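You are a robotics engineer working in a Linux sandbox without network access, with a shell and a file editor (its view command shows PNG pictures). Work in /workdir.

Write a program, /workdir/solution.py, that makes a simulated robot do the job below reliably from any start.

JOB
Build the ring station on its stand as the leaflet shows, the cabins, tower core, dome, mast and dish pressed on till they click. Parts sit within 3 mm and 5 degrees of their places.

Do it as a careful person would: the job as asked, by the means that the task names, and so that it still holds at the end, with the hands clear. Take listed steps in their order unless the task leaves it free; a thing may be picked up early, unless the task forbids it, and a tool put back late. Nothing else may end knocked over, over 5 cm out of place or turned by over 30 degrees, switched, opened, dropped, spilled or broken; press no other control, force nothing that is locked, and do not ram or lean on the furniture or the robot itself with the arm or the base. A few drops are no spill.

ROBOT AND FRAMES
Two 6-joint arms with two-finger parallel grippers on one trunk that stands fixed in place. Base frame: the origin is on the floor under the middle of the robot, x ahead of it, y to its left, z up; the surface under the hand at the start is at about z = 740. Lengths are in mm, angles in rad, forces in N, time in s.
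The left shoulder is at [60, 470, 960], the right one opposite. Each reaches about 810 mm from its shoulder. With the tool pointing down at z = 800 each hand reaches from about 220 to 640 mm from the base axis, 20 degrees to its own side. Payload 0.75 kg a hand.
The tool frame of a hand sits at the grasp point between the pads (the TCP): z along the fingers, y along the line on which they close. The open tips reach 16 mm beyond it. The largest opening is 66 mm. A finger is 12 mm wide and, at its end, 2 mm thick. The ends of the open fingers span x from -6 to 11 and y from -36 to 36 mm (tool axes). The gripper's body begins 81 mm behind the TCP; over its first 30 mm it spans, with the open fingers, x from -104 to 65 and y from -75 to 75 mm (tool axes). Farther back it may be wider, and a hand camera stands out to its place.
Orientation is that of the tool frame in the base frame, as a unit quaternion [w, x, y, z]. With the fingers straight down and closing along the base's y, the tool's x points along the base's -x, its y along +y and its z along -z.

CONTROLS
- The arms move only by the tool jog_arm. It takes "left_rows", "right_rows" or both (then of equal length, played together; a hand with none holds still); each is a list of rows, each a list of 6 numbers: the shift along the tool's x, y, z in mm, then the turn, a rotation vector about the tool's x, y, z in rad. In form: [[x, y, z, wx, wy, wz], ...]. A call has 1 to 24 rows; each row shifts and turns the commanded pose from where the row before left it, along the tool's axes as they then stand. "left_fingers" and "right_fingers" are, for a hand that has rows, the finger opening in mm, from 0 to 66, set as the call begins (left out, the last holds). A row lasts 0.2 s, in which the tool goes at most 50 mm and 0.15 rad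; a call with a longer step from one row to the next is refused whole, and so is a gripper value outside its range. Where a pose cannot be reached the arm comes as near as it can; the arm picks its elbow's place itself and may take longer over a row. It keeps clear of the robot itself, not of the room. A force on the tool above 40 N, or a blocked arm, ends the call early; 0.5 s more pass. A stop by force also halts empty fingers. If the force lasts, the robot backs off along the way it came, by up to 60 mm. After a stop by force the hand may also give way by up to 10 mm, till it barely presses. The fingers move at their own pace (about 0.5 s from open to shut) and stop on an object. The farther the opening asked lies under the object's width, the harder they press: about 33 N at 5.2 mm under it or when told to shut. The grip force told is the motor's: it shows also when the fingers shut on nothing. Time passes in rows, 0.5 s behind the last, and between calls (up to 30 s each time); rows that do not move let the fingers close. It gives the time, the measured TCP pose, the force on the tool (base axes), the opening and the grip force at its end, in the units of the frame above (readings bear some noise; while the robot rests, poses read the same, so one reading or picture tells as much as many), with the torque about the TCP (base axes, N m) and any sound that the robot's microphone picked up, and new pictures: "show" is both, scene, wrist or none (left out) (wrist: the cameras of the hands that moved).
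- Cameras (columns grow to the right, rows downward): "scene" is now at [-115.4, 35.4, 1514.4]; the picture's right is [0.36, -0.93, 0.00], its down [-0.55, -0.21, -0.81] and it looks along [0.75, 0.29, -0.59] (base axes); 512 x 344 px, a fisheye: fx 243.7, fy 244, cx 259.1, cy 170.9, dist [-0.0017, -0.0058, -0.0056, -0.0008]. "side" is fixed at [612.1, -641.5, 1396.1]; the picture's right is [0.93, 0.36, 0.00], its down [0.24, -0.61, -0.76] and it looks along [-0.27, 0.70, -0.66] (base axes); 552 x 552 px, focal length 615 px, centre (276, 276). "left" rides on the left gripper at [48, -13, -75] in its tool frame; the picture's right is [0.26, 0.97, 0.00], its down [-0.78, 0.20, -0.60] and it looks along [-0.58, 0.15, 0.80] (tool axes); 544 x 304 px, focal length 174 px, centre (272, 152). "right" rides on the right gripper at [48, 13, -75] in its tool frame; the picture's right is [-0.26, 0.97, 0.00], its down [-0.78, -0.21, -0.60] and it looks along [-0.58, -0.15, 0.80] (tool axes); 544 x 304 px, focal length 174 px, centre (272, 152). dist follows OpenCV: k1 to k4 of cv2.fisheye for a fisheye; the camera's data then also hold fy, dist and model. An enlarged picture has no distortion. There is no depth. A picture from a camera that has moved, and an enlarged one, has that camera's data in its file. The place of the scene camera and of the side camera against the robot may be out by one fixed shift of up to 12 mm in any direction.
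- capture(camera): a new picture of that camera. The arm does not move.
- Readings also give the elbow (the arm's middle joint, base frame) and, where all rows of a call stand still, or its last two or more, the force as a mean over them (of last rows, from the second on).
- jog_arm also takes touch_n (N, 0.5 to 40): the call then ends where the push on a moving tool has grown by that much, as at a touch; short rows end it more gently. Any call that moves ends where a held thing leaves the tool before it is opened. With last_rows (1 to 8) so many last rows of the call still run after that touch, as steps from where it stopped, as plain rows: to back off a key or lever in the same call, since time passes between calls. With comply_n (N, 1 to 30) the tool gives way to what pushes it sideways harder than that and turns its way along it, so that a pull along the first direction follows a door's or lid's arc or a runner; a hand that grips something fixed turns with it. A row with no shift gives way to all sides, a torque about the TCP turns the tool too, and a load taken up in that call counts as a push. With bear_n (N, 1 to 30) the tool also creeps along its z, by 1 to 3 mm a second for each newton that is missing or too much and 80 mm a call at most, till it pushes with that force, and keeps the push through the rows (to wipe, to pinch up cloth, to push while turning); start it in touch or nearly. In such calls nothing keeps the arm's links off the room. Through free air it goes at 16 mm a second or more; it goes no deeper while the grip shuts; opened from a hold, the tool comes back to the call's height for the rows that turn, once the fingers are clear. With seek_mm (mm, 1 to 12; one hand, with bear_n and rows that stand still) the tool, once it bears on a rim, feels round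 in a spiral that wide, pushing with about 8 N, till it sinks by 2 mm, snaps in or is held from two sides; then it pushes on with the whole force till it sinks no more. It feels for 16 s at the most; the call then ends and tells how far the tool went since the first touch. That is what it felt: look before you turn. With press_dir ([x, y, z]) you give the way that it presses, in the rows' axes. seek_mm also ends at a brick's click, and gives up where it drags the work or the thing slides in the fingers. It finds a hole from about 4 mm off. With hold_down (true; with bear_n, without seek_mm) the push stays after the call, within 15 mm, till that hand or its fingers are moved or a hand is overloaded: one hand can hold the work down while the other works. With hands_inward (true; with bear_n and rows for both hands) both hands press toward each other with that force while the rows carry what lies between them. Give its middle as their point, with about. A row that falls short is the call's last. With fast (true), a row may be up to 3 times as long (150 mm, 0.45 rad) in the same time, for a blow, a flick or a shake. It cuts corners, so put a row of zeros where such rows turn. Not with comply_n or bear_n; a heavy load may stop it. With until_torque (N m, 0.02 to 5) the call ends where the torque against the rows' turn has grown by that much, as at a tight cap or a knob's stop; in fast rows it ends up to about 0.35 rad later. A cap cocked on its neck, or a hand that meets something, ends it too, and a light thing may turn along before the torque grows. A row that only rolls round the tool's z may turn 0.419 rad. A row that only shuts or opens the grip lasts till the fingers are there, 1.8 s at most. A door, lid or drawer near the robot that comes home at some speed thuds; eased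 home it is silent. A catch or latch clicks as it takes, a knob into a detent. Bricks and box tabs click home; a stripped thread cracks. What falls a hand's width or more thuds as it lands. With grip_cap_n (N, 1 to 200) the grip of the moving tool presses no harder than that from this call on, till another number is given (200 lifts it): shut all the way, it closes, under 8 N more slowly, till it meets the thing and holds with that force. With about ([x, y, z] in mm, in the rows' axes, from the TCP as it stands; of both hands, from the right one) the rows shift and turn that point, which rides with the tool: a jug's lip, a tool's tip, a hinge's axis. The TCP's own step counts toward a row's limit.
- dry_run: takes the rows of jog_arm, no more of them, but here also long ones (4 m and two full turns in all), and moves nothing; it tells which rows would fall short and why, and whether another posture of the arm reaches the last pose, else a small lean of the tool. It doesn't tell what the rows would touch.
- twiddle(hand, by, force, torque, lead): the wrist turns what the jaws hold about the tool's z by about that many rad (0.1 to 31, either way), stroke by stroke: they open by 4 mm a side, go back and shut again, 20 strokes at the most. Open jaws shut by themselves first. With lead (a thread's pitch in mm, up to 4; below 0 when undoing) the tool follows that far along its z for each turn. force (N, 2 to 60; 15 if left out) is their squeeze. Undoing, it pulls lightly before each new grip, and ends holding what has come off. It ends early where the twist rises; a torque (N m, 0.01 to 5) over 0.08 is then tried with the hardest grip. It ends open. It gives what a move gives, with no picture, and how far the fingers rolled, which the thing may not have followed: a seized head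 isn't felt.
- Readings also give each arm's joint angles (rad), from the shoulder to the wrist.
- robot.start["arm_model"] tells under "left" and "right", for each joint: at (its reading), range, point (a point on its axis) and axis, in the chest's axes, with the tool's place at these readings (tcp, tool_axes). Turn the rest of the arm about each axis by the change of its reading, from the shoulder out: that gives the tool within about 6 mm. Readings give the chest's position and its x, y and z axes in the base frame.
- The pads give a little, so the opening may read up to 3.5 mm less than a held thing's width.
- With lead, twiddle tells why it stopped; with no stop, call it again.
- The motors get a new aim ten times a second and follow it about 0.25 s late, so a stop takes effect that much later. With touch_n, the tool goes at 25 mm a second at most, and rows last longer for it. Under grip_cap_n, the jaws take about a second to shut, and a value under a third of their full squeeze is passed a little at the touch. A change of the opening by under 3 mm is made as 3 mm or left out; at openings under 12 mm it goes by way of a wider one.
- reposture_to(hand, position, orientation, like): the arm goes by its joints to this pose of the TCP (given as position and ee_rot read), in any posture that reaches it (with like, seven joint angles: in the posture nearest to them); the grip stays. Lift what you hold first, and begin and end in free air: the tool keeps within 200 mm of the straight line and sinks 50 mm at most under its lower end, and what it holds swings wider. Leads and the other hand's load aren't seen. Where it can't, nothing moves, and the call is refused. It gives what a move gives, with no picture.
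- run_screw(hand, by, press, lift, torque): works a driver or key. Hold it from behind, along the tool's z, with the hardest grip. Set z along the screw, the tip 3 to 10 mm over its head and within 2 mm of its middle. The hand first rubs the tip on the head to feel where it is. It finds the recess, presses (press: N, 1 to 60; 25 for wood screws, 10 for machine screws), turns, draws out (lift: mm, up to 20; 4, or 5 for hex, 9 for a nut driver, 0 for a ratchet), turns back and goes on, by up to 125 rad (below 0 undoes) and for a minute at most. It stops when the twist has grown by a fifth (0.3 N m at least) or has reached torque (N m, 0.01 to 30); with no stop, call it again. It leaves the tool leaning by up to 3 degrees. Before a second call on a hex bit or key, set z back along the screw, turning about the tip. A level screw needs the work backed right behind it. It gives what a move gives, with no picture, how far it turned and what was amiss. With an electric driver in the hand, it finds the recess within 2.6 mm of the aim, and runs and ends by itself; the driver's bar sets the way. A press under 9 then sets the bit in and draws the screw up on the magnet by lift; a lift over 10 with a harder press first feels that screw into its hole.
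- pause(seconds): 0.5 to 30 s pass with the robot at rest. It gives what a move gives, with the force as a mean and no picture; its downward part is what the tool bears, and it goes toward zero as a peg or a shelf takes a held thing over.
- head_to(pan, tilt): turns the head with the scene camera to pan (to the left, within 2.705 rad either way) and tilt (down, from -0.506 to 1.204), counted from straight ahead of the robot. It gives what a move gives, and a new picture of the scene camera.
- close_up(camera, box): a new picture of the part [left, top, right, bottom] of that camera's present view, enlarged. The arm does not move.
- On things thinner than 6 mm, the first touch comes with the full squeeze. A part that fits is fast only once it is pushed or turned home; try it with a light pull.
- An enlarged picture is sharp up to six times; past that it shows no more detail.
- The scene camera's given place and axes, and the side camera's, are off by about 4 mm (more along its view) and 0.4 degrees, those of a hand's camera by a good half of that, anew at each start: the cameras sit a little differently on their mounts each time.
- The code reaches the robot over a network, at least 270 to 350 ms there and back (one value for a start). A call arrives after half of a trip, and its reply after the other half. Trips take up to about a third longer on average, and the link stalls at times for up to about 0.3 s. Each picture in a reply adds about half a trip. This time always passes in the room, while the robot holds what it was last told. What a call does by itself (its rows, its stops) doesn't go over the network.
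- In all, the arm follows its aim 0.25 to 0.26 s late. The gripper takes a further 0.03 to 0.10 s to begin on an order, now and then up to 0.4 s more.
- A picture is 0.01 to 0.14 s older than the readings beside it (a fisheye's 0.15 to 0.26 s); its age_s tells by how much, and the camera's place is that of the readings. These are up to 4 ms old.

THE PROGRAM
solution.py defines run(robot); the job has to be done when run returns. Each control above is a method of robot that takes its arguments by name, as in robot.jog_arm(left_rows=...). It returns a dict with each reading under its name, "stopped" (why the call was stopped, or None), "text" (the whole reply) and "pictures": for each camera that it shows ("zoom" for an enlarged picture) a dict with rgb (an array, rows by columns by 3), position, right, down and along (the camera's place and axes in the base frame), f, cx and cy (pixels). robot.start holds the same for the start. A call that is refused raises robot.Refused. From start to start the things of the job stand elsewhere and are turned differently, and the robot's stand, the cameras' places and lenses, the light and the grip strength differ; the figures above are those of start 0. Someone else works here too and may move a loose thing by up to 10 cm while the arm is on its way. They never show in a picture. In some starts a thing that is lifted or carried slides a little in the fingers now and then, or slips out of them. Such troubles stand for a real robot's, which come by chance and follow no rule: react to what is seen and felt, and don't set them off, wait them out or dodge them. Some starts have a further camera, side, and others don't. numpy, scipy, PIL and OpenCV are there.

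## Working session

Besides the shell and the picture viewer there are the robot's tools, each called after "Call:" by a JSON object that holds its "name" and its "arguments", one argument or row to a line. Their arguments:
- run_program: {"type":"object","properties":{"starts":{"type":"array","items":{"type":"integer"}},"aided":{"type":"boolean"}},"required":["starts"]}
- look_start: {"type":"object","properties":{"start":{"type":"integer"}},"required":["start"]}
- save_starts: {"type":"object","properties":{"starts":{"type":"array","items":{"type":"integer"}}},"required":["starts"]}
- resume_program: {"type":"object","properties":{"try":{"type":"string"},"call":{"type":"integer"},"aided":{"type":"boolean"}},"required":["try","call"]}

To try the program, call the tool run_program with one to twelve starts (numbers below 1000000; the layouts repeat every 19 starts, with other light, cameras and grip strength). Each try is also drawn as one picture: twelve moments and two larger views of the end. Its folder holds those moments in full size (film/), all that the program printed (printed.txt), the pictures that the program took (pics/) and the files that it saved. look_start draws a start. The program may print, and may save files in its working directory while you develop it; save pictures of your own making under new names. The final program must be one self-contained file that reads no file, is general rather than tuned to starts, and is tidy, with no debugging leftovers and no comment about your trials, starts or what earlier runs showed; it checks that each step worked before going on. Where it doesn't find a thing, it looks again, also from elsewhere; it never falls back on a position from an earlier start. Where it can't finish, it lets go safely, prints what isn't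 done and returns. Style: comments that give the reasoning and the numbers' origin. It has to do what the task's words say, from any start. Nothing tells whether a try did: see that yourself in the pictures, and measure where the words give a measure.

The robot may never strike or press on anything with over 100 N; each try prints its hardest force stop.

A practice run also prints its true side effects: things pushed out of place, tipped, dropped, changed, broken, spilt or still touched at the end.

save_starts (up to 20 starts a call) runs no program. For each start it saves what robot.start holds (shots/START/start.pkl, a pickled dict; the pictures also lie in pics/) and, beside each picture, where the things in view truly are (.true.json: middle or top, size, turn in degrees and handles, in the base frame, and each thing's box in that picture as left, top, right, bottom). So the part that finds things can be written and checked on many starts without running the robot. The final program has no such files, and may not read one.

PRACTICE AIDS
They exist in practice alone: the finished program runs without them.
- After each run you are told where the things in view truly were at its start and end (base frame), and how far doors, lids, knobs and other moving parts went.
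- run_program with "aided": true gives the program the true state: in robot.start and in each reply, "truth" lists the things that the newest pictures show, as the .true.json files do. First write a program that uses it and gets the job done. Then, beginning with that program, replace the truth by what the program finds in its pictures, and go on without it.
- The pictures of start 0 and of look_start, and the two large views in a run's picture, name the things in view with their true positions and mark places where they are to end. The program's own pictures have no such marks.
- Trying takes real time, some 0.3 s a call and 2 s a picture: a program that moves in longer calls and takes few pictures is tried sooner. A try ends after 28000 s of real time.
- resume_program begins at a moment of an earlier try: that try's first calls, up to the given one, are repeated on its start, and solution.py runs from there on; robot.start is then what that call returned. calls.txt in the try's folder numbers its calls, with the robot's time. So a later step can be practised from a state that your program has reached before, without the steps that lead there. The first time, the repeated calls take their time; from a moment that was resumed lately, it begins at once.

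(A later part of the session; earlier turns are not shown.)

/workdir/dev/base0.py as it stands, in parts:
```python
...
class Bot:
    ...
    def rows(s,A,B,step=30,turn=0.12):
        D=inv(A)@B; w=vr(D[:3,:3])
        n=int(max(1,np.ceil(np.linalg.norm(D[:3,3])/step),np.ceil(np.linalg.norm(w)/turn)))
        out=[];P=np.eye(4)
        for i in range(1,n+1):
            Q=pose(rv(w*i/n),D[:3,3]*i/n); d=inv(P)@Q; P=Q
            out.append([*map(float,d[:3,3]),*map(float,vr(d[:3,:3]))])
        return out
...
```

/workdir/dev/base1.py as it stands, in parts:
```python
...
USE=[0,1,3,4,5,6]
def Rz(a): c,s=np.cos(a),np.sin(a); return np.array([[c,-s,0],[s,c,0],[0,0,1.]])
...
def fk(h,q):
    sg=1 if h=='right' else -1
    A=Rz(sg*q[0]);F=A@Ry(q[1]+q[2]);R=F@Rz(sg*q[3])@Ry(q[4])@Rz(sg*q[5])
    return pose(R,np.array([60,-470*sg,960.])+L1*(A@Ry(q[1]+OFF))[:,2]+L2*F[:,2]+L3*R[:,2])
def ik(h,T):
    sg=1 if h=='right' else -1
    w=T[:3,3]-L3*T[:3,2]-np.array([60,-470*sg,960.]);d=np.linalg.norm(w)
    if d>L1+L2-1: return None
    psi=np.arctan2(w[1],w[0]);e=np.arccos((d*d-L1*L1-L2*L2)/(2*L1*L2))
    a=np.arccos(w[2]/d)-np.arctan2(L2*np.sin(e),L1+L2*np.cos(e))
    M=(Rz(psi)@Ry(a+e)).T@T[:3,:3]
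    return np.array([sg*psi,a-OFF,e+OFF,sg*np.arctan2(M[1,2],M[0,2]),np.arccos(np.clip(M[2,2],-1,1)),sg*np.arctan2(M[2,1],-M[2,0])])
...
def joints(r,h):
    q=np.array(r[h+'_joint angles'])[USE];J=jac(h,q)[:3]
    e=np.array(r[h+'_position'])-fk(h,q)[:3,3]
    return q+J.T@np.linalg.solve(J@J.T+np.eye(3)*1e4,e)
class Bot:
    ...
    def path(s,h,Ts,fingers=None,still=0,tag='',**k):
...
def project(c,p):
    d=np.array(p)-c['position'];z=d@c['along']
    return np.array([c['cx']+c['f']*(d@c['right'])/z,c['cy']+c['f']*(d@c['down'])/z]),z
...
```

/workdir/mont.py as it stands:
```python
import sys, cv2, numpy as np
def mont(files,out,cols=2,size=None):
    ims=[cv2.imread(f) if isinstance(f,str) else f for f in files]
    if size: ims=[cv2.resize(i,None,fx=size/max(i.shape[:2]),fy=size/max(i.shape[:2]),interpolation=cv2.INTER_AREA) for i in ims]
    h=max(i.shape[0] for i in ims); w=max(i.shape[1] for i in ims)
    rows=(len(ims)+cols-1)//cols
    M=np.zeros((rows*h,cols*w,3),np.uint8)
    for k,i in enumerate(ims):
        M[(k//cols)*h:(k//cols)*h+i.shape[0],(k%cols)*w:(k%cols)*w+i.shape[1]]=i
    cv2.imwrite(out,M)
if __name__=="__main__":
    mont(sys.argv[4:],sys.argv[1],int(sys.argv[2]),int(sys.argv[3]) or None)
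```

Call:
{"name": "run_program", "arguments": {
  "starts": [1,4,8],
  "aided": true
}}

```text
start 1: the program ran to its end; ended at 149 s after 138 calls; force stops 0; side effects: none; picture: runs/005_start1/film.png
truly, at the start (base frame, mm): station stand middle [433.0, -14.0, 773.0], turned -100.0 degrees; ring segment middle [622.0, 231.0, 745.0], turned -81.0 degrees; cabin middle [535.0, 174.0, 754.0], turned -87.0 degrees; ring segment middle [477.0, 285.0, 750.0], turned -87.0 degrees; cabin middle [470.0, 184.0, 754.0], turned 172.0 degrees; ring segment middle [419.0, 283.0, 750.0], turned -87.0 degrees; cabin middle [407.0, 168.0, 754.0], turned -87.0 degrees; ring segment middle [331.0, 290.0, 750.0], turned 54.0 degrees; cabin middle [343.0, 165.0, 754.0], turned -87.0 degrees; deck ring middle [478.0, -290.0, 750.0], turned 88.0 degrees; solar panel middle [546.0, -195.0, 785.0], turned -90.0 degrees; solar panel middle [546.0, -285.0, 785.0], turned -90.0 degrees; tower core middle [378.0, -162.0, 759.0], turned -106.0 degrees; dome middle [417.0, -217.0, 756.0], turned 64.0 degrees; mast middle [354.0, -180.0, 751.0], turned 171.0 degrees; radar dish middle [340.0, -316.0, 754.0], turned -173.0 degrees
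truly, at the end (base frame, mm): station stand middle [433.0, -14.0, 773.0], turned -100.0 degrees; ring segment middle [622.0, 231.0, 745.0], turned -81.0 degrees; cabin middle [535.0, 174.0, 754.0], turned -87.0 degrees; ring segment middle [477.0, 285.0, 750.0], turned -87.0 degrees; cabin middle [470.0, 184.0, 754.0], turned 172.0 degrees; ring segment middle [419.0, 283.0, 750.0], turned -87.0 degrees; cabin middle [407.0, 168.0, 754.0], turned -87.0 degrees; ring segment middle [331.0, 290.0, 750.0], turned 54.0 degrees; cabin middle [343.0, 165.0, 754.0], turned -87.0 degrees; deck ring middle [478.0, -290.0, 750.0], turned 88.0 degrees; solar panel middle [546.0, -195.0, 785.0], turned -90.0 degrees; solar panel middle [546.0, -285.0, 785.0], turned -90.0 degrees; tower core middle [378.0, -162.0, 759.0], turned -106.0 degrees; dome middle [417.0, -217.0, 756.0], turned 64.0 degrees; mast middle [354.0, -180.0, 751.0], turned 171.0 degrees; radar dish middle [340.0, -316.0, 754.0], turned -173.0 degrees
eck ring', 'centre': [478.0, -290.0, 750.0], 'size': [50.0, 50.0, 10.0], 'yaw': 88.0, 'tilt': 0, 'foot_top_z': [745.0, 755.0]}, {'name': 'solar panel', 'centre': [546.0, -195.0, 785.0], 'size': [32.0, 3.0, 76.0], 'yaw': -90.0, 'tilt': 2, 'foot_top_z': [747.0, 823.0]}, {'name': 'solar panel', 'centre': [546.0, -285.0, 785.0], 'size': [32.0, 3.0, 76.0], 'yaw': -90.0, 'tilt': 2, 'foot_top_z': [747.0, 823.0]}, {'name': 'tower core', 'centre': [378.0, -162.0, 759.0], 'size': [28.0, 28.0, 63.0], 'yaw': -106.0, 'tilt': 90, 'foot_top_z': [742.0, 775.0]}, {'name': 'dome', 'centre': [417.0, -217.0, 756.0], 'size': [34.0, 34.0, 23.0], 'yaw': 64.0, 'tilt': 0, 'foot_top_z': [745.0, 768.0]}, {'name': 'mast', 'centre': [354.0, -180.0, 751.0], 'size': [14.0, 14.0, 42.0], 'yaw':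 171.0, 'tilt': 96, 'foot_top_z': [740.0, 761.0]}, {'name': 'radar dish', 'centre': [340.0, -316.0, 754.0], 'size': [36.0, 36.0, 18.0], 'yaw': -173.0, 'tilt': 0, 'foot_top_z': [745.0, 763.0]}], 'pictures': {}}
time_s: 5.8
left_position: [279.8, 327.3, 1000.0]
left_ee_rot: [-0.003, 0.0, 1.0, -0.002]
left_wrist_force: [4.9, -3.5, 1.6]
left_wrist_torque: [0.06, 0.03, -0.03]
left_opening: 66.0
left_gripper_force: 0.1
left_joint angles: [0.571, -0.293, 0.0, 2.082, 0.007, 1.358, 0.569]
left_elbow: [35.0, 485.9, 1264.0]
right_position: [396.1, -131.5, 894.2]
right_ee_rot: [-0.006, 0.001, 1.0, -0.005]
right_wrist_force: [-5.1, -5.1, 0.7]
right_wrist_torque: [0.01, 0.02, -0.01]
right_opening: 66.0
right_gripper_force: 0.0
right_joint angles: [0.787, 0.504, 0.0, 1.405, 0.002, 1.248, 0.787]
right_elbow: [198.8, -330.1, 1194.1]
chest position: [-0.1, 0.1, 959.9]
chest axes: [[1.0, 0.0, 0.0], [0.0, 1.0, 0.0], [0.0, 0.0, 1.0]]
head pan, tilt: [-0.117, 0.799]
time_s: 79.1
left_position: [278.8, 328.5, 1000.1]
left_ee_rot: [-0.001, -0.002, 1.0, -0.004]
left_wrist_force: [0.9, 0.1, 0.0]
left_wrist_torque: [-0.01, 0.07, 0.01]
left_opening: 66.0
left_gripper_force: 0.0
left_joint angles: [0.569, -0.304, 0.0, 2.091, 0.009, 1.354, 0.569]
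left_elbow: [32.0, 488.0, 1263.8]
right_position: [464.5, -43.0, 890.3]
right_ee_rot: [0.226, -0.37, 0.896, 0.093]
right_wrist_force: [-6.9, -6.8, 1.4]
right_wrist_torque: [-0.21, 0.1, 0.02]
right_opening: 66.0
right_gripper_force: 0.0
right_joint angles: [0.819, 0.583, 0.0, 1.368, -0.026, 0.698, 0.052]
right_elbow: [207.0, -313.0, 1177.9]
chest position: [-0.1, 0.1, 959.9]
chest axes: [[1.0, 0.0, 0.0], [0.0, 1.0, 0.0], [0.0, 0.0, 1.0]]
head pan, tilt: [-0.117, 0.799]
127.4705445766449

start 4: the program ran to its end; ended at 133 s after 111 calls; force stops 0; side effects: none; picture: runs/005_start4/film.png
truly, at the start (base frame, mm): station stand middle [402.0, -166.0, 773.0], turned 171.0 degrees; ring segment middle [590.0, 152.0, 745.0], turned -79.0 degrees; cabin middle [484.0, 9.0, 754.0], turned -92.0 degrees; ring segment middle [434.0, 125.0, 750.0], turned -92.0 degrees; cabin middle [420.0, 11.0, 754.0], turned -92.0 degrees; ring segment middle [376.0, 127.0, 750.0], turned -92.0 degrees; cabin middle [349.0, 32.0, 754.0], turned -47.0 degrees; ring segment middle [302.0, 142.0, 750.0], turned 102.0 degrees; cabin middle [292.0, 15.0, 754.0], turned -92.0 degrees; deck ring middle [412.0, -433.0, 750.0], turned -90.0 degrees; solar panel middle [487.0, -347.0, 785.0], turned -90.0 degrees; solar panel middle [486.0, -437.0, 785.0], turned -90.0 degrees; tower core middle [444.0, -365.0, 759.0], turned -23.0 degrees; dome middle [356.0, -338.0, 756.0], turned 3.0 degrees; mast middle [360.0, -378.0, 751.0], turned 152.0 degrees; radar dish middle [312.0, -479.0, 754.0], turned 80.0 degrees
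truly, at the end (base frame, mm): station stand middle [402.0, -166.0, 773.0], turned 171.0 degrees; ring segment middle [590.0, 152.0, 745.0], turned -79.0 degrees; cabin middle [484.0, 9.0, 754.0], turned -92.0 degrees; ring segment middle [434.0, 125.0, 750.0], turned -92.0 degrees; cabin middle [420.0, 11.0, 754.0], turned -92.0 degrees; ring segment middle [376.0, 127.0, 750.0], turned -92.0 degrees; cabin middle [349.0, 32.0, 754.0], turned -47.0 degrees; ring segment middle [302.0, 142.0, 750.0], turned 102.0 degrees; cabin middle [292.0, 15.0, 754.0], turned -92.0 degrees; deck ring middle [412.0, -433.0, 750.0], turned -90.0 degrees; solar panel middle [487.0, -347.0, 785.0], turned -90.0 degrees; solar panel middle [486.0, -437.0, 785.0], turned -90.0 degrees; tower core middle [444.0, -365.0, 759.0], turned -23.0 degrees; dome middle [356.0, -338.0, 756.0], turned 3.0 degrees; mast middle [360.0, -378.0, 751.0], turned 152.0 degrees; radar dish middle [312.0, -479.0, 754.0], turned 80.0 degrees
1798270730.7507305
unreachable [484.   9. 754.]
131.63941502571106

start 8: the program ran to its end; ended at 139 s after 114 calls; force stops 0; side effects: none; picture: runs/005_start8/film.png
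truly, at the start (base frame, mm): station stand middle [398.0, -57.0, 773.0], turned -97.0 degrees; ring segment middle [610.0, 261.0, 745.0], turned -104.0 degrees; cabin middle [496.0, 112.0, 754.0], turned -90.0 degrees; ring segment middle [442.0, 226.0, 750.0], turned -90.0 degrees; cabin middle [432.0, 112.0, 754.0], turned -90.0 degrees; ring segment middle [384.0, 226.0, 750.0], turned -90.0 degrees; cabin middle [368.0, 112.0, 754.0], turned -90.0 degrees; ring segment middle [326.0, 226.0, 750.0], turned -90.0 degrees; cabin middle [277.0, 136.0, 754.0], turned 11.0 degrees; deck ring middle [413.0, -337.0, 750.0], turned -88.0 degrees; solar panel middle [483.0, -247.0, 785.0], turned -88.0 degrees; solar panel middle [487.0, -337.0, 785.0], turned -88.0 degrees; tower core middle [371.0, -245.0, 759.0], turned 15.0 degrees; dome middle [356.0, -303.0, 756.0], turned -90.0 degrees; mast middle [307.0, -376.0, 751.0], turned -134.0 degrees; radar dish middle [441.0, -258.0, 754.0], turned -27.0 degrees
truly, at the end (base frame, mm): station stand middle [398.0, -57.0, 773.0], turned -97.0 degrees; ring segment middle [610.0, 261.0, 745.0], turned -104.0 degrees; cabin middle [496.0, 112.0, 754.0], turned -90.0 degrees; ring segment middle [442.0, 226.0, 750.0], turned -90.0 degrees; cabin middle [432.0, 112.0, 754.0], turned -90.0 degrees; ring segment middle [384.0, 226.0, 750.0], turned -90.0 degrees; cabin middle [368.0, 112.0, 754.0], turned -90.0 degrees; ring segment middle [326.0, 226.0, 750.0], turned -90.0 degrees; cabin middle [277.0, 136.0, 754.0], turned 11.0 degrees; deck ring middle [413.0, -337.0, 750.0], turned -88.0 degrees; solar panel middle [483.0, -247.0, 785.0], turned -88.0 degrees; solar panel middle [487.0, -337.0, 785.0], turned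 -88.0 degrees; tower core middle [371.0, -245.0, 759.0], turned 15.0 degrees; dome middle [356.0, -303.0, 756.0], turned -90.0 degrees; mast middle [307.0, -376.0, 751.0], turned -134.0 degrees; radar dish middle [441.0, -258.0, 754.0], turned -27.0 degrees
1798270731.110983
136.2476978302002
```

```bash
cd /workdir; head -c 900 runs/005_start1/printed.txt; echo; cat > /tmp/a.py <<'EOF'
import sys; sys.path.insert(0,'/workdir/dev')
from base1 import *
np.set_printoptions(precision=1,suppress=True,linewidth=200)
L=pickle.load(open('/workdir/runs/005_start1/log.pkl','rb'))
h='right';rows={}
n=-1;res=[]
for e in L:
    if e['name']=='reposture_to': n+=1;q0=ik(h,e['cmd'][h]);print('rep',(joints(e['r'],h)-q0)*1000)
    if e['tag'].startswith('j'):
        j=int(e['tag'][1]);r=e['r'];q=joints(r,h);qc=ik(h,e['cmd'][h])
        res.append(np.array(r[h+'_position'])-fk(h,np.array(r[h+'_joint angles'])[USE])[:3,3])
        rows.setdefault((n,j),[]).append([(qc-q0)[j]*1000,(q-q0)[j]*1000,*((q-q0)*1000)])
print(np.mean(res,0),np.std(res,0))
for k,v in rows.items():
    v=np.array(v);print(k,'cmd',v[:,0].round(),'\n    meas',v[:,1],' others range',np.ptp(v[:,2:],axis=0))
EOF
python3 /tmp/a.py
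```

```text
1798270731.2465773
{'stopped': None, 'text': 'right hand would fall short: row 2 (row 2: joint 5 at its end (1 is at the shoulder); short by 717.0 mm and 0.0 rad; no clear posture reaches the last pose from here)', 'right hand would fall short': 'row 2 (row 2: joint 5 at its end (1 is at the shoulder); short by 717.0 mm and 0.0 rad; no clear posture reaches the last pose from here)', 'truth': [{'name': 'station stand', 'centre': [433.0, -14.0, 773.0], 'size': [182.0, 182.0, 67.0], 'yaw': -100.0, 'tilt': 0, 'foot_top_z': [740.0, 807.0]}, {'name': 'ring segment', 'centre': [622.0, 231.0, 745.0], 'size': [113.0, 32.0, 10.0], 'yaw': -81.0, 'tilt': 0, 'foot_top_z': [740.0, 750.0]}, {'name': 'cabin', 'centre': [535.0, 174.0, 754.0], 'size': [20.0, 42.0, 18.0], 'yaw': -87.0, 'tilt': 0, 'foot_top_z': [745.0, 763.0]}, {'name': 'ring segment', 'centre': [477.0, 285.0, 750.0], 'size': [113.0, 32.0,
rep [ 2.6  5.1 11.8  2.4 -0.2  1.6]
rep [ 4.2  6.8 12.1 -3.6 12.   9.8]
[-0.3 -0.1  0.2] [0.3 0.3 0.4]
(0, 0) cmd [  8.  12.  16.   8.  -0.  -4.  -8. -12. -16.  -8.  -0.] 
    meas [  4.3   8.2  12.9  12.4  -0.1  -2.9  -5.6  -8.8 -14.4 -10.4  -3.2]  others range [27.3  1.8  2.   1.5  5.   7. ]
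(0, 1) cmd [ 20.  30.  40.  20.   0. -10. -20. -30. -40. -20.   0.] 
    meas [23.9 32.6 44.6 44.6 38.7 31.1 17.8  5.1 -3.9 -4.3 10.1]  others range [ 1.  48.9  4.2  3.3  6.3  3. ]
(0, 2) cmd [ 16.  24.  32.  16.  -0.  -8. -16. -24. -32. -16.  -0.] 
    meas [ 11.6  20.7  28.9  27.8  10.    4.9  -2.2 -17.7 -23.  -19.6  -3. ]  others range [ 1.5  2.6 51.9  2.1  7.4  7. ]
(0, 3) cmd [ 16.  24.  32.  16.  -0.  -8. -16. -24. -32. -16.  -0.] 
    meas [ 10.1  24.1  25.9  20.8   6.9  -2.2  -8.9 -17.1 -26.  -24.   -5. ]  others range [ 0.9  1.5  3.3 51.9  4.4  5. ]
(0, 4) cmd [ 16.  24.  32.  16.   0.  -8. -16. -24. -32. -16.   0.] 
    meas [ 10.6  22.8  28.3  30.3   9.6   2.3  -3.7 -18.4 -27.7 -26.5  -0.1]  others range [ 0.5  0.7  5.9  3.1 58.   2. ]
(0, 5) cmd [ 16.  24.  32.  16.  -0.  -8. -16. -24. -32. -16.  -0.] 
    meas [  8.6  10.6  29.6  12.6  -0.4  -1.4 -22.4 -22.4 -33.4 -24.4  -5.4]  others range [ 0.8  0.8  0.5  5.2  4.3 63. ]
(1, 0) cmd [  8.  12.  16.   8.   0.  -4.  -8. -12. -16.  -8.   0.] 
    meas [  4.6   8.8  16.3  11.4   1.   -0.4  -3.8  -7.5  -9.5 -10.2  -0.2]  others range [26.5  2.5  3.8 11.2 10.6 16. ]
(1, 1) cmd [ 20.  30.  40.  20.   0. -10. -20. -30. -40. -20.   0.] 
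    meas [23.8 32.4 46.3 46.6 37.7 28.3 16.   8.1 -0.8 -1.7  3.8]  others range [ 0.9 48.4  4.   3.  11.3  2. ]
(1, 2) cmd [ 16.  24.  32.  16.  -0.  -8. -16. -24. -32. -16.  -0.] 
    meas [ 20.4  28.2  35.4  27.1   9.1   2.2  -4.5 -15.4 -17.4 -20.2   0.1]  others range [ 1.2  4.8 55.6  6.9  9.3  4. ]
(1, 3) cmd [ 16.  24.  32.  16.   0.  -8. -16. -24. -32. -16.   0.] 
    meas [  6.8  19.8  20.8  17.8   5.8  -5.3 -15.2 -28.2 -28.2 -15.1  -0.3]  others range [ 0.7  1.9  3.4 49.   7.  10. ]
(1, 4) cmd [ 16.  24.  32.  16.   0.  -8. -16. -24. -32. -16.   0.] 
    meas [  7.4  21.1  29.5  27.9  12.4   5.3  -4.9 -13.3 -25.2 -17.6 -10.3]  others range [ 0.6  1.4  1.1 11.9 54.7 14. ]
(1, 5) cmd [ 16.  24.  32.  16.   0.  -8. -16. -24. -32. -16.   0.] 
    meas [  9.8  18.8  27.8  23.8   6.8  -2.2 -12.2 -19.2 -25.2 -18.2   2.8]  others range [ 0.4  0.5  1.3  5.  10.  53. ]
```

```bash
cd /workdir; cat > /tmp/a.py <<'EOF'
import sys; sys.path.insert(0,'/workdir/dev')
from base1 import *
np.set_printoptions(precision=1,suppress=True,linewidth=200)
L=pickle.load(open('/workdir/runs/005_start1/log.pkl','rb'))
h='right';n=-1
for e in L:
    if e['name']=='reposture_to': n+=1;q0=ik(h,e['cmd'][h])
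    if e['tag'] in('j0','j5','j2') and n==1:
        r=e['r'];q=joints(r,h);qc=ik(h,e['cmd'][h]);M=fk(h,q);C=e['cmd'][h]
        print(e['tag'],((qc-q0)*1000).round().astype(int),((q-q0)*1000).round().astype(int),M[:3,3]-C[:3,3],r[h+'_wrist_force'],r[h+'_wrist_torque'])
EOF
python3 /tmp/a.py; P=runs/005_start4/pics; ls $P/*zoom.png | wc -l;  python3 mont.py /tmp/m.png 3 400 $(ls $P/*zoom.png | head -30)
```

```text
j0 [8 0 0 0 0 0] [ 5  8 11  1  3 -2] [-1.5 -4.3 -9.2] [-2.1, -2.9, 2.0] [-0.22, 0.17, -0.04]
j0 [12  0  0  0  0  0] [ 9  8 12  0  3  2] [-1.6 -4.6 -9.5] [-5.1, -5.2, 1.3] [-0.12, 0.22, -0.05]
j0 [16  0  0  0  0  0] [16  8 12 -6  2  7] [-2.4 -3.5 -9.5] [-3.6, -4.4, 2.6] [-0.14, 0.21, 0.03]
j0 [8 0 0 0 0 0] [11  9 11  1  2 -4] [-4.4 -1.5 -9.5] [-3.8, -3.4, 1.2] [0.05, -0.1, 0.0]
j0 [0 0 0 0 0 0] [ 1  9 11  6  2 -9] [-3.8 -2.1 -9.6] [-0.6, -0.6, 2.2] [-0.07, 0.13, -0.03]
j0 [-4  0  0  0  0  0] [ 0  9 11  2  3 -5] [-4.7 -1.5 -9.9] [-7.8, -7.1, -0.2] [0.13, -0.23, 0.08]
j0 [-8  0  0  0  0  0] [-4 10 10  0  5 -4] [ -4.7  -1.4 -10.1] [-0.7, -0.9, 0.7] [-0.03, 0.07, -0.01]
j0 [-12   0   0   0   0   0] [-7 11  9 -3  5 -2] [ -4.4  -1.4 -10.1] [-3.0, -1.8, 0.4] [-0.11, 0.01, 0.02]
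j0 [-16   0   0   0   0   0] [-9 10  8 -2  9 -2] [-5.7 -0.7 -9.8] [-7.0, -7.7, -0.7] [0.13, -0.26, 0.05]
j0 [-8  0  0  0  0  0] [-10  10   8  -2  -1   3] [-0.8 -3.  -8.8] [2.5, 3.3, 2.2] [-0.17, 0.21, -0.03]
j0 [0 0 0 0 0 0] [ 0 10  8 -3  8  7] [-2.5 -3.5 -9.7] [-3.9, -4.9, -0.4] [0.21, -0.12, -0.01]
j2 [ 0  0 16  0  0  0] [ 0  5 20 -1  4  2] [-1.4 -1.8 -4.9] [0.7, 2.1, 3.0] [-0.16, 0.11, -0.03]
j2 [ 0  0 24  0  0  0] [ 0  5 28  6  0 -2] [-1.4 -0.8 -4.4] [0.0, 0.2, 2.6] [-0.09, -0.02, 0.04]
j2 [ 0  0 32  0  0  0] [ 0  5 35  2  0  0] [-1.3 -0.8 -4.5] [-1.9, -1.3, 2.6] [0.13, -0.2, 0.02]
j2 [ 0  0 16  0  0  0] [ 1  7 27  0  4  0] [-3.2 -2.9 -8.8] [-6.9, -8.8, -0.5] [0.22, -0.17, 0.03]
j2 [0 0 0 0 0 0] [ 0  8  9  2  9 -2] [-3.4 -3.3 -8.8] [-4.9, -4.7, 0.5] [-0.07, -0.02, 0.06]
j2 [ 0  0 -8  0  0  0] [ 0  9  2  0  9 -2] [-3.3 -3.7 -9.9] [-5.8, -7.5, 0.4] [0.21, -0.09, 0.0]
j2 [  0   0 -16   0   0   0] [ 0  9 -5  0  9 -2] [ -3.6  -3.9 -10.6] [-6.3, -7.6, 0.3] [-0.08, -0.06, 0.0]
j2 [  0   0 -24   0   0   0] [  0  10 -15   0   9   0] [-3.  -3.4 -9.9] [-7.0, -8.3, -0.4] [0.14, -0.2, 0.02]
j2 [  0   0 -32   0   0   0] [  0  10 -17   2   9  -2] [ -4.1  -4.3 -12.2] [-6.4, -6.6, -0.1] [-0.05, -0.02, 0.01]
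j2 [  0   0 -16   0   0   0] [ -1  10 -20   2   8  -2] [-0.4 -0.6 -4.8] [0.8, 1.1, 2.7] [0.1, -0.01, -0.03]
j2 [0 0 0 0 0 0] [ 0  9  0  0  2 -2] [-0.7 -0.7 -5.8] [2.1, 1.4, 1.7] [-0.01, 0.02, -0.01]
j5 [ 0  0  0  0  0 16] [ 0 13 11  2 -5 10] [ -2.3  -2.3 -11.3] [-1.4, -0.2, 1.1] [0.25, -0.19, -0.01]
j5 [ 0  0  0  0  0 24] [ 0 13 12  2 -4 19] [ -2.3  -2.4 -11.4] [-0.5, -0.4, 0.0] [0.24, -0.13, -0.03]
j5 [ 0  0  0  0  0 32] [ 0 13 11  2 -2 28] [ -2.6  -2.8 -11.7] [-3.7, -3.5, -0.7] [0.24, -0.13, 0.01]
j5 [ 0  0  0  0  0 16] [ 0 13 11 -1  5 24] [ -3.1  -3.9 -12.2] [-4.4, -4.8, 0.0] [0.21, -0.1, -0.04]
j5 [0 0 0 0 0 0] [ 0 13 11 -3  2  7] [ -2.6  -3.4 -11.9] [2.2, 2.9, 0.6] [-0.17, 0.21, -0.04]
j5 [ 0  0  0  0  0 -8] [ 0 13 11 -3  2 -2] [ -2.6  -3.4 -11.9] [-2.3, -3.6, -0.1] [0.01, -0.09, 0.01]
j5 [  0   0   0   0   0 -16] [  0  13  10  -3   2 -12] [ -2.4  -3.3 -11.8] [0.1, 0.3, 0.7] [-0.07, 0.01, -0.03]
j5 [  0   0   0   0   0 -24] [  0  13  10  -3   2 -19] [ -2.4  -3.4 -11.9] [0.6, 0.3, -0.4] [-0.05, -0.01, 0.0]
j5 [  0   0   0   0   0 -32] [  0  13  10  -3   2 -25] [ -2.4  -3.4 -11.9] [-3.0, -2.6, -0.7] [0.04, -0.06, -0.01]
j5 [  0   0   0   0   0 -16] [  0  13  11  -1   2 -18] [ -2.7  -3.3 -12. ] [1.2, 0.9, 2.1] [-0.27, 0.12, 0.01]
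j5 [0 0 0 0 0 0] [ 0 13 11 -1  2  3] [ -2.7  -3.4 -12.1] [-0.8, -1.0, 0.1] [0.0, 0.09, -0.03]
31
```

View /tmp/m.png

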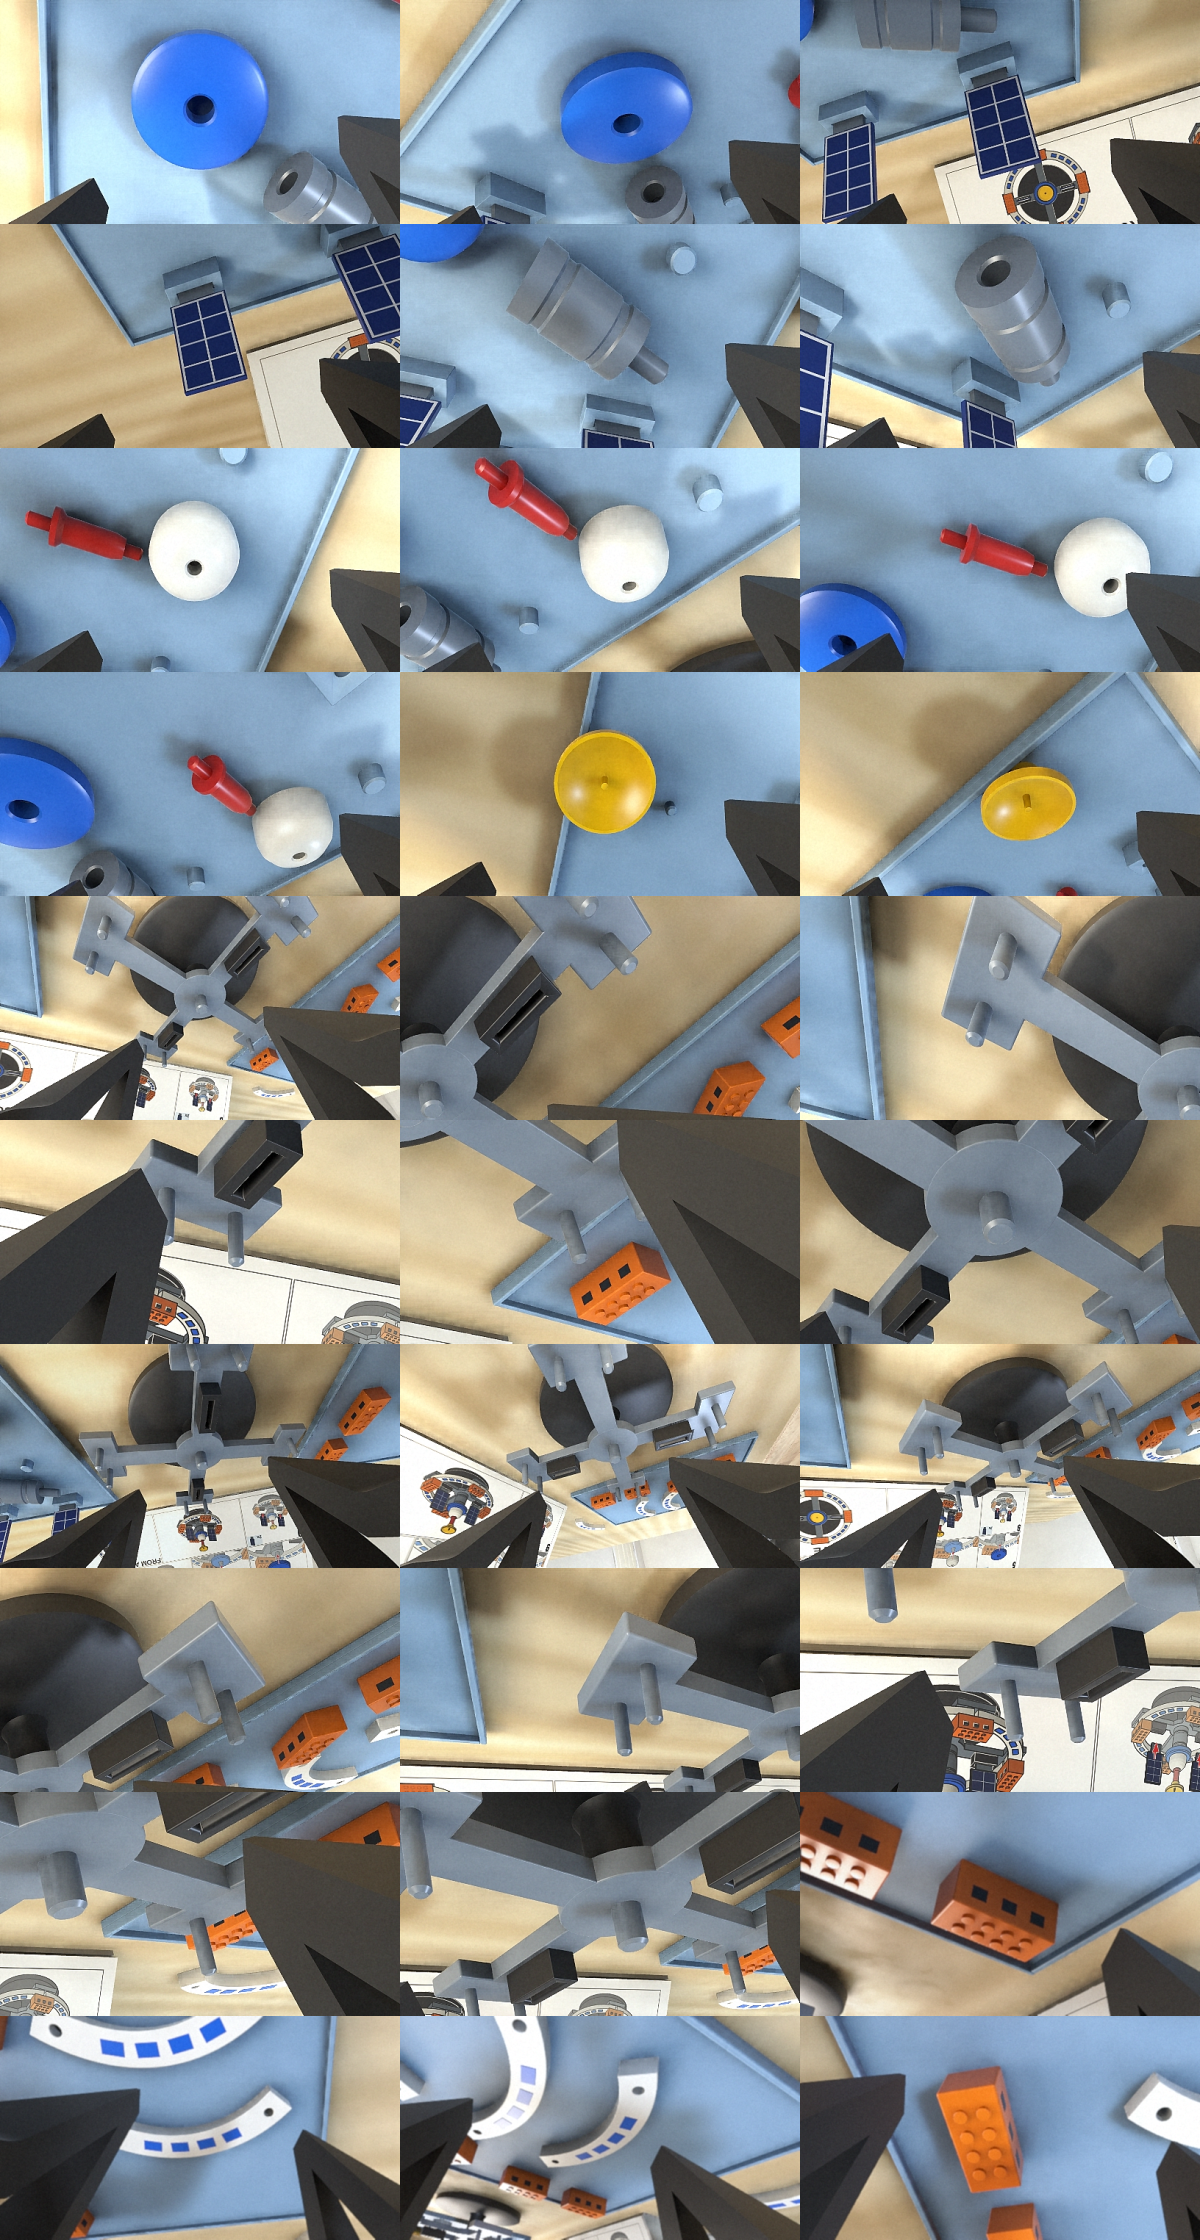

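```bash
cd /workdir; cat > /tmp/a.py <<'EOF'
import sys,json; sys.path.insert(0,'/workdir/dev')
from base1 import *
def cam(n): return {k:np.array(v) for k,v in json.load(open(f'/workdir/runs/002_start0/pics/{n:03d}_zoom.json')).items()}
def bp(c,uv,z):
    d=c['along']+c['right']*(uv[0]-c['cx'])/c['f']+c['down']*(uv[1]-c['cy'])/c['f']
    return c['position']+d*(z-c['position'][2])/d[2]
def height(c,top,bot,zb):
    b=bp(c,bot,zb);zs=np.arange(-60,60,.05)
    return zs[np.argmin([abs(project(c,b+[0,0,z])[0][1]-top[1]) for z in zs])]
c=cam(5)
tops=[(68,162),(40,202),(303,106),(361,122),(479,283),(457,327),(136,375),(201,395)]
bases=[(69,199),(41,238),(302,142),(360,159),(477,319),(455,362),(136,413),(201,433)]
print([height(c,t,b,789) for t,b in zip(tops,bases)])
o=np.mean([bp(c,t,807) for t in tops],0);print(o);o[2]=0
L=lambda uv,z:(Rz(-np.radians(87))@(bp(c,uv,z)-o)).round(1)
print([L(t,807) for t in tops])
zt=807-16
print('pad',[L(t,zt) for t in [(95,426),(121,382),(242,422),(219,466),(413,378),(471,393),(512,311),(456,294)]],height(c,(219,477),(219,466),zt))
print('arm',[L(t,zt) for t in [(313,279),(299,307),(443,318),(425,349)]],height(c,(299,322),(299,307),zt))
print('hub',[L(t,zt) for t in [(193,279),(314,279),(253,318),(253,240)]],height(c,(253,334),(253,318),zt))
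print('cpeg',[L(t,zt) for t in [(241,277),(268,277)]],height(c,(255,250),(254,277),zt))
print('slot h',height(c,(205,364),(205,392),zt));print([L(t,zt+12) for t in [(205,311),(235,317),(205,364),(175,356)]])
print('disc',[L(t,748) for t in [(90,357),(412,357),(251,470)]],height(c,(251,483),(251,470),748))
c=cam(9);f=lambda uv,z:bp(c,(uv[0]-552,uv[1]-552),z)
P=np.array([f(t,755) for t in [(784,616),(828,607),(692,776),(716,801),(817,627),(730,780),(856,670),(815,668)]]);print(P)
print(np.linalg.norm(P[0]-P[1]),np.linalg.norm(P[2]-P[3]),np.linalg.norm(P[4]-P[5]),np.linalg.norm(P[1]-P[3]),np.linalg.norm(P[0]-P[2]))
P=np.array([f(t,755) for t in [(819,660),(839,659),(841,677),(820,678),(818,689),(839,688),(835,705),(814,705),(807,713),(828,716),(818,732),(796,729),(783,737),(803,742),(789,758),(769,752)]]);print(P[:,:2].reshape(-1,8))
EOF
python3 /tmp/a.py; cat > /tmp/b.py <<'EOF'
import cv2,sys,glob
sys.path.insert(0,'/workdir');from mont import mont
F=sorted(glob.glob('/workdir/runs/005_start4/pics/*zoom.png'))
P='/workdir/runs/002_start0/pics/'
a=cv2.imread(F[4])[20:260,130:390];b=cv2.imread(P+'006_zoom.png')[370:490,205:435];c=cv2.imread(F[29])[40:280,130:390];d=cv2.imread(F[3])[60:260,190:380]
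up=lambda i,s:cv2.resize(i,None,fx=s,fy=s,interpolation=cv2.INTER_CUBIC)
mont([up(a,2),up(b,2.2),up(c,2),up(d,2.4)],'/tmp/m.png',2)
EOF
python3 /tmp/b.py
```

```text
[np.float64(18.44999999999554), np.float64(17.899999999995572), np.float64(18.09999999999556), np.float64(18.549999999995535), np.float64(17.74999999999558), np.float64(17.19999999999561), np.float64(18.599999999995532), np.float64(18.599999999995532)]
[427.54  -9.31 807.  ]
[array([ 12.9,  80.9, 807. ]), array([-12.3,  80.7, 807. ]), array([ 80.8,  11.8, 807. ]), array([ 80.7, -12.1, 807. ]), array([ 11.8, -81. , 807. ]), array([-13. , -80.8, 807. ]), array([-80.6,  12.2, 807. ]), array([-80.3, -11.7, 807. ])]
pad [array([-94.3,  21.5, 791. ]), array([-71.2,  21.9, 791. ]), array([-71.9, -24. , 791. ]), array([-94.2, -24.5, 791. ]), array([-27.5, -70.9, 791. ]), array([-26.2, -91.8, 791. ]), array([ 19.6, -92.7, 791. ]), array([ 19.9, -71.4, 791. ])] -5.450000000003101
arm [array([  6.2, -21. , 791. ]), array([ -9.9, -21.6, 791. ]), array([  5.9, -71.1, 791. ]), array([-11.9, -70.2, 791. ])] -7.550000000002981
hub [array([-11.8,  19.2, 791. ]), array([  6.4, -21.4, 791. ]), array([-22.1,  -8.5, 791. ]), array([ 17.2,   6.9, 791. ])] -8.050000000002953
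cpeg [array([ -3.6,   3.5, 791. ]), array([  0.5,  -5.6, 791. ])] 13.34999999999583
slot h 13.749999999995808
[array([-37.6,   4.2, 803. ]), array([-36.1,  -6.6, 803. ]), array([-62.2,  -5.9, 803. ]), array([-62.8,   5.1, 803. ])]
disc [array([-24.7,  55. , 748. ]), array([ 25.2, -56.6, 748. ]), array([-53.8, -22. , 748. ])] -6.9500000000030155
[[352.13 328.95 755.  ]
 [364.7  339.94 755.  ]
 [352.44 226.95 755.  ]
 [364.01 216.58 755.  ]
 [364.8  326.39 755.  ]
 [364.65 229.27 755.  ]
 [384.8  305.64 755.  ]
 [371.49 301.8  755.  ]]
16.694351628071644 15.535303023889583 97.11779389472183 123.35606801802959 101.99271682672698
[[371.35 306.98 377.52 310.02 381.26 299.73 374.82 296.6 ]
 [376.1  290.01 382.52 293.13 384.15 282.92 377.6  280.39]
 [376.79 275.03 383.82 275.86 383.41 265.72 376.12 264.77]
 [373.47 258.79 380.47 258.41 378.86 248.01 371.73 248.91]]
```

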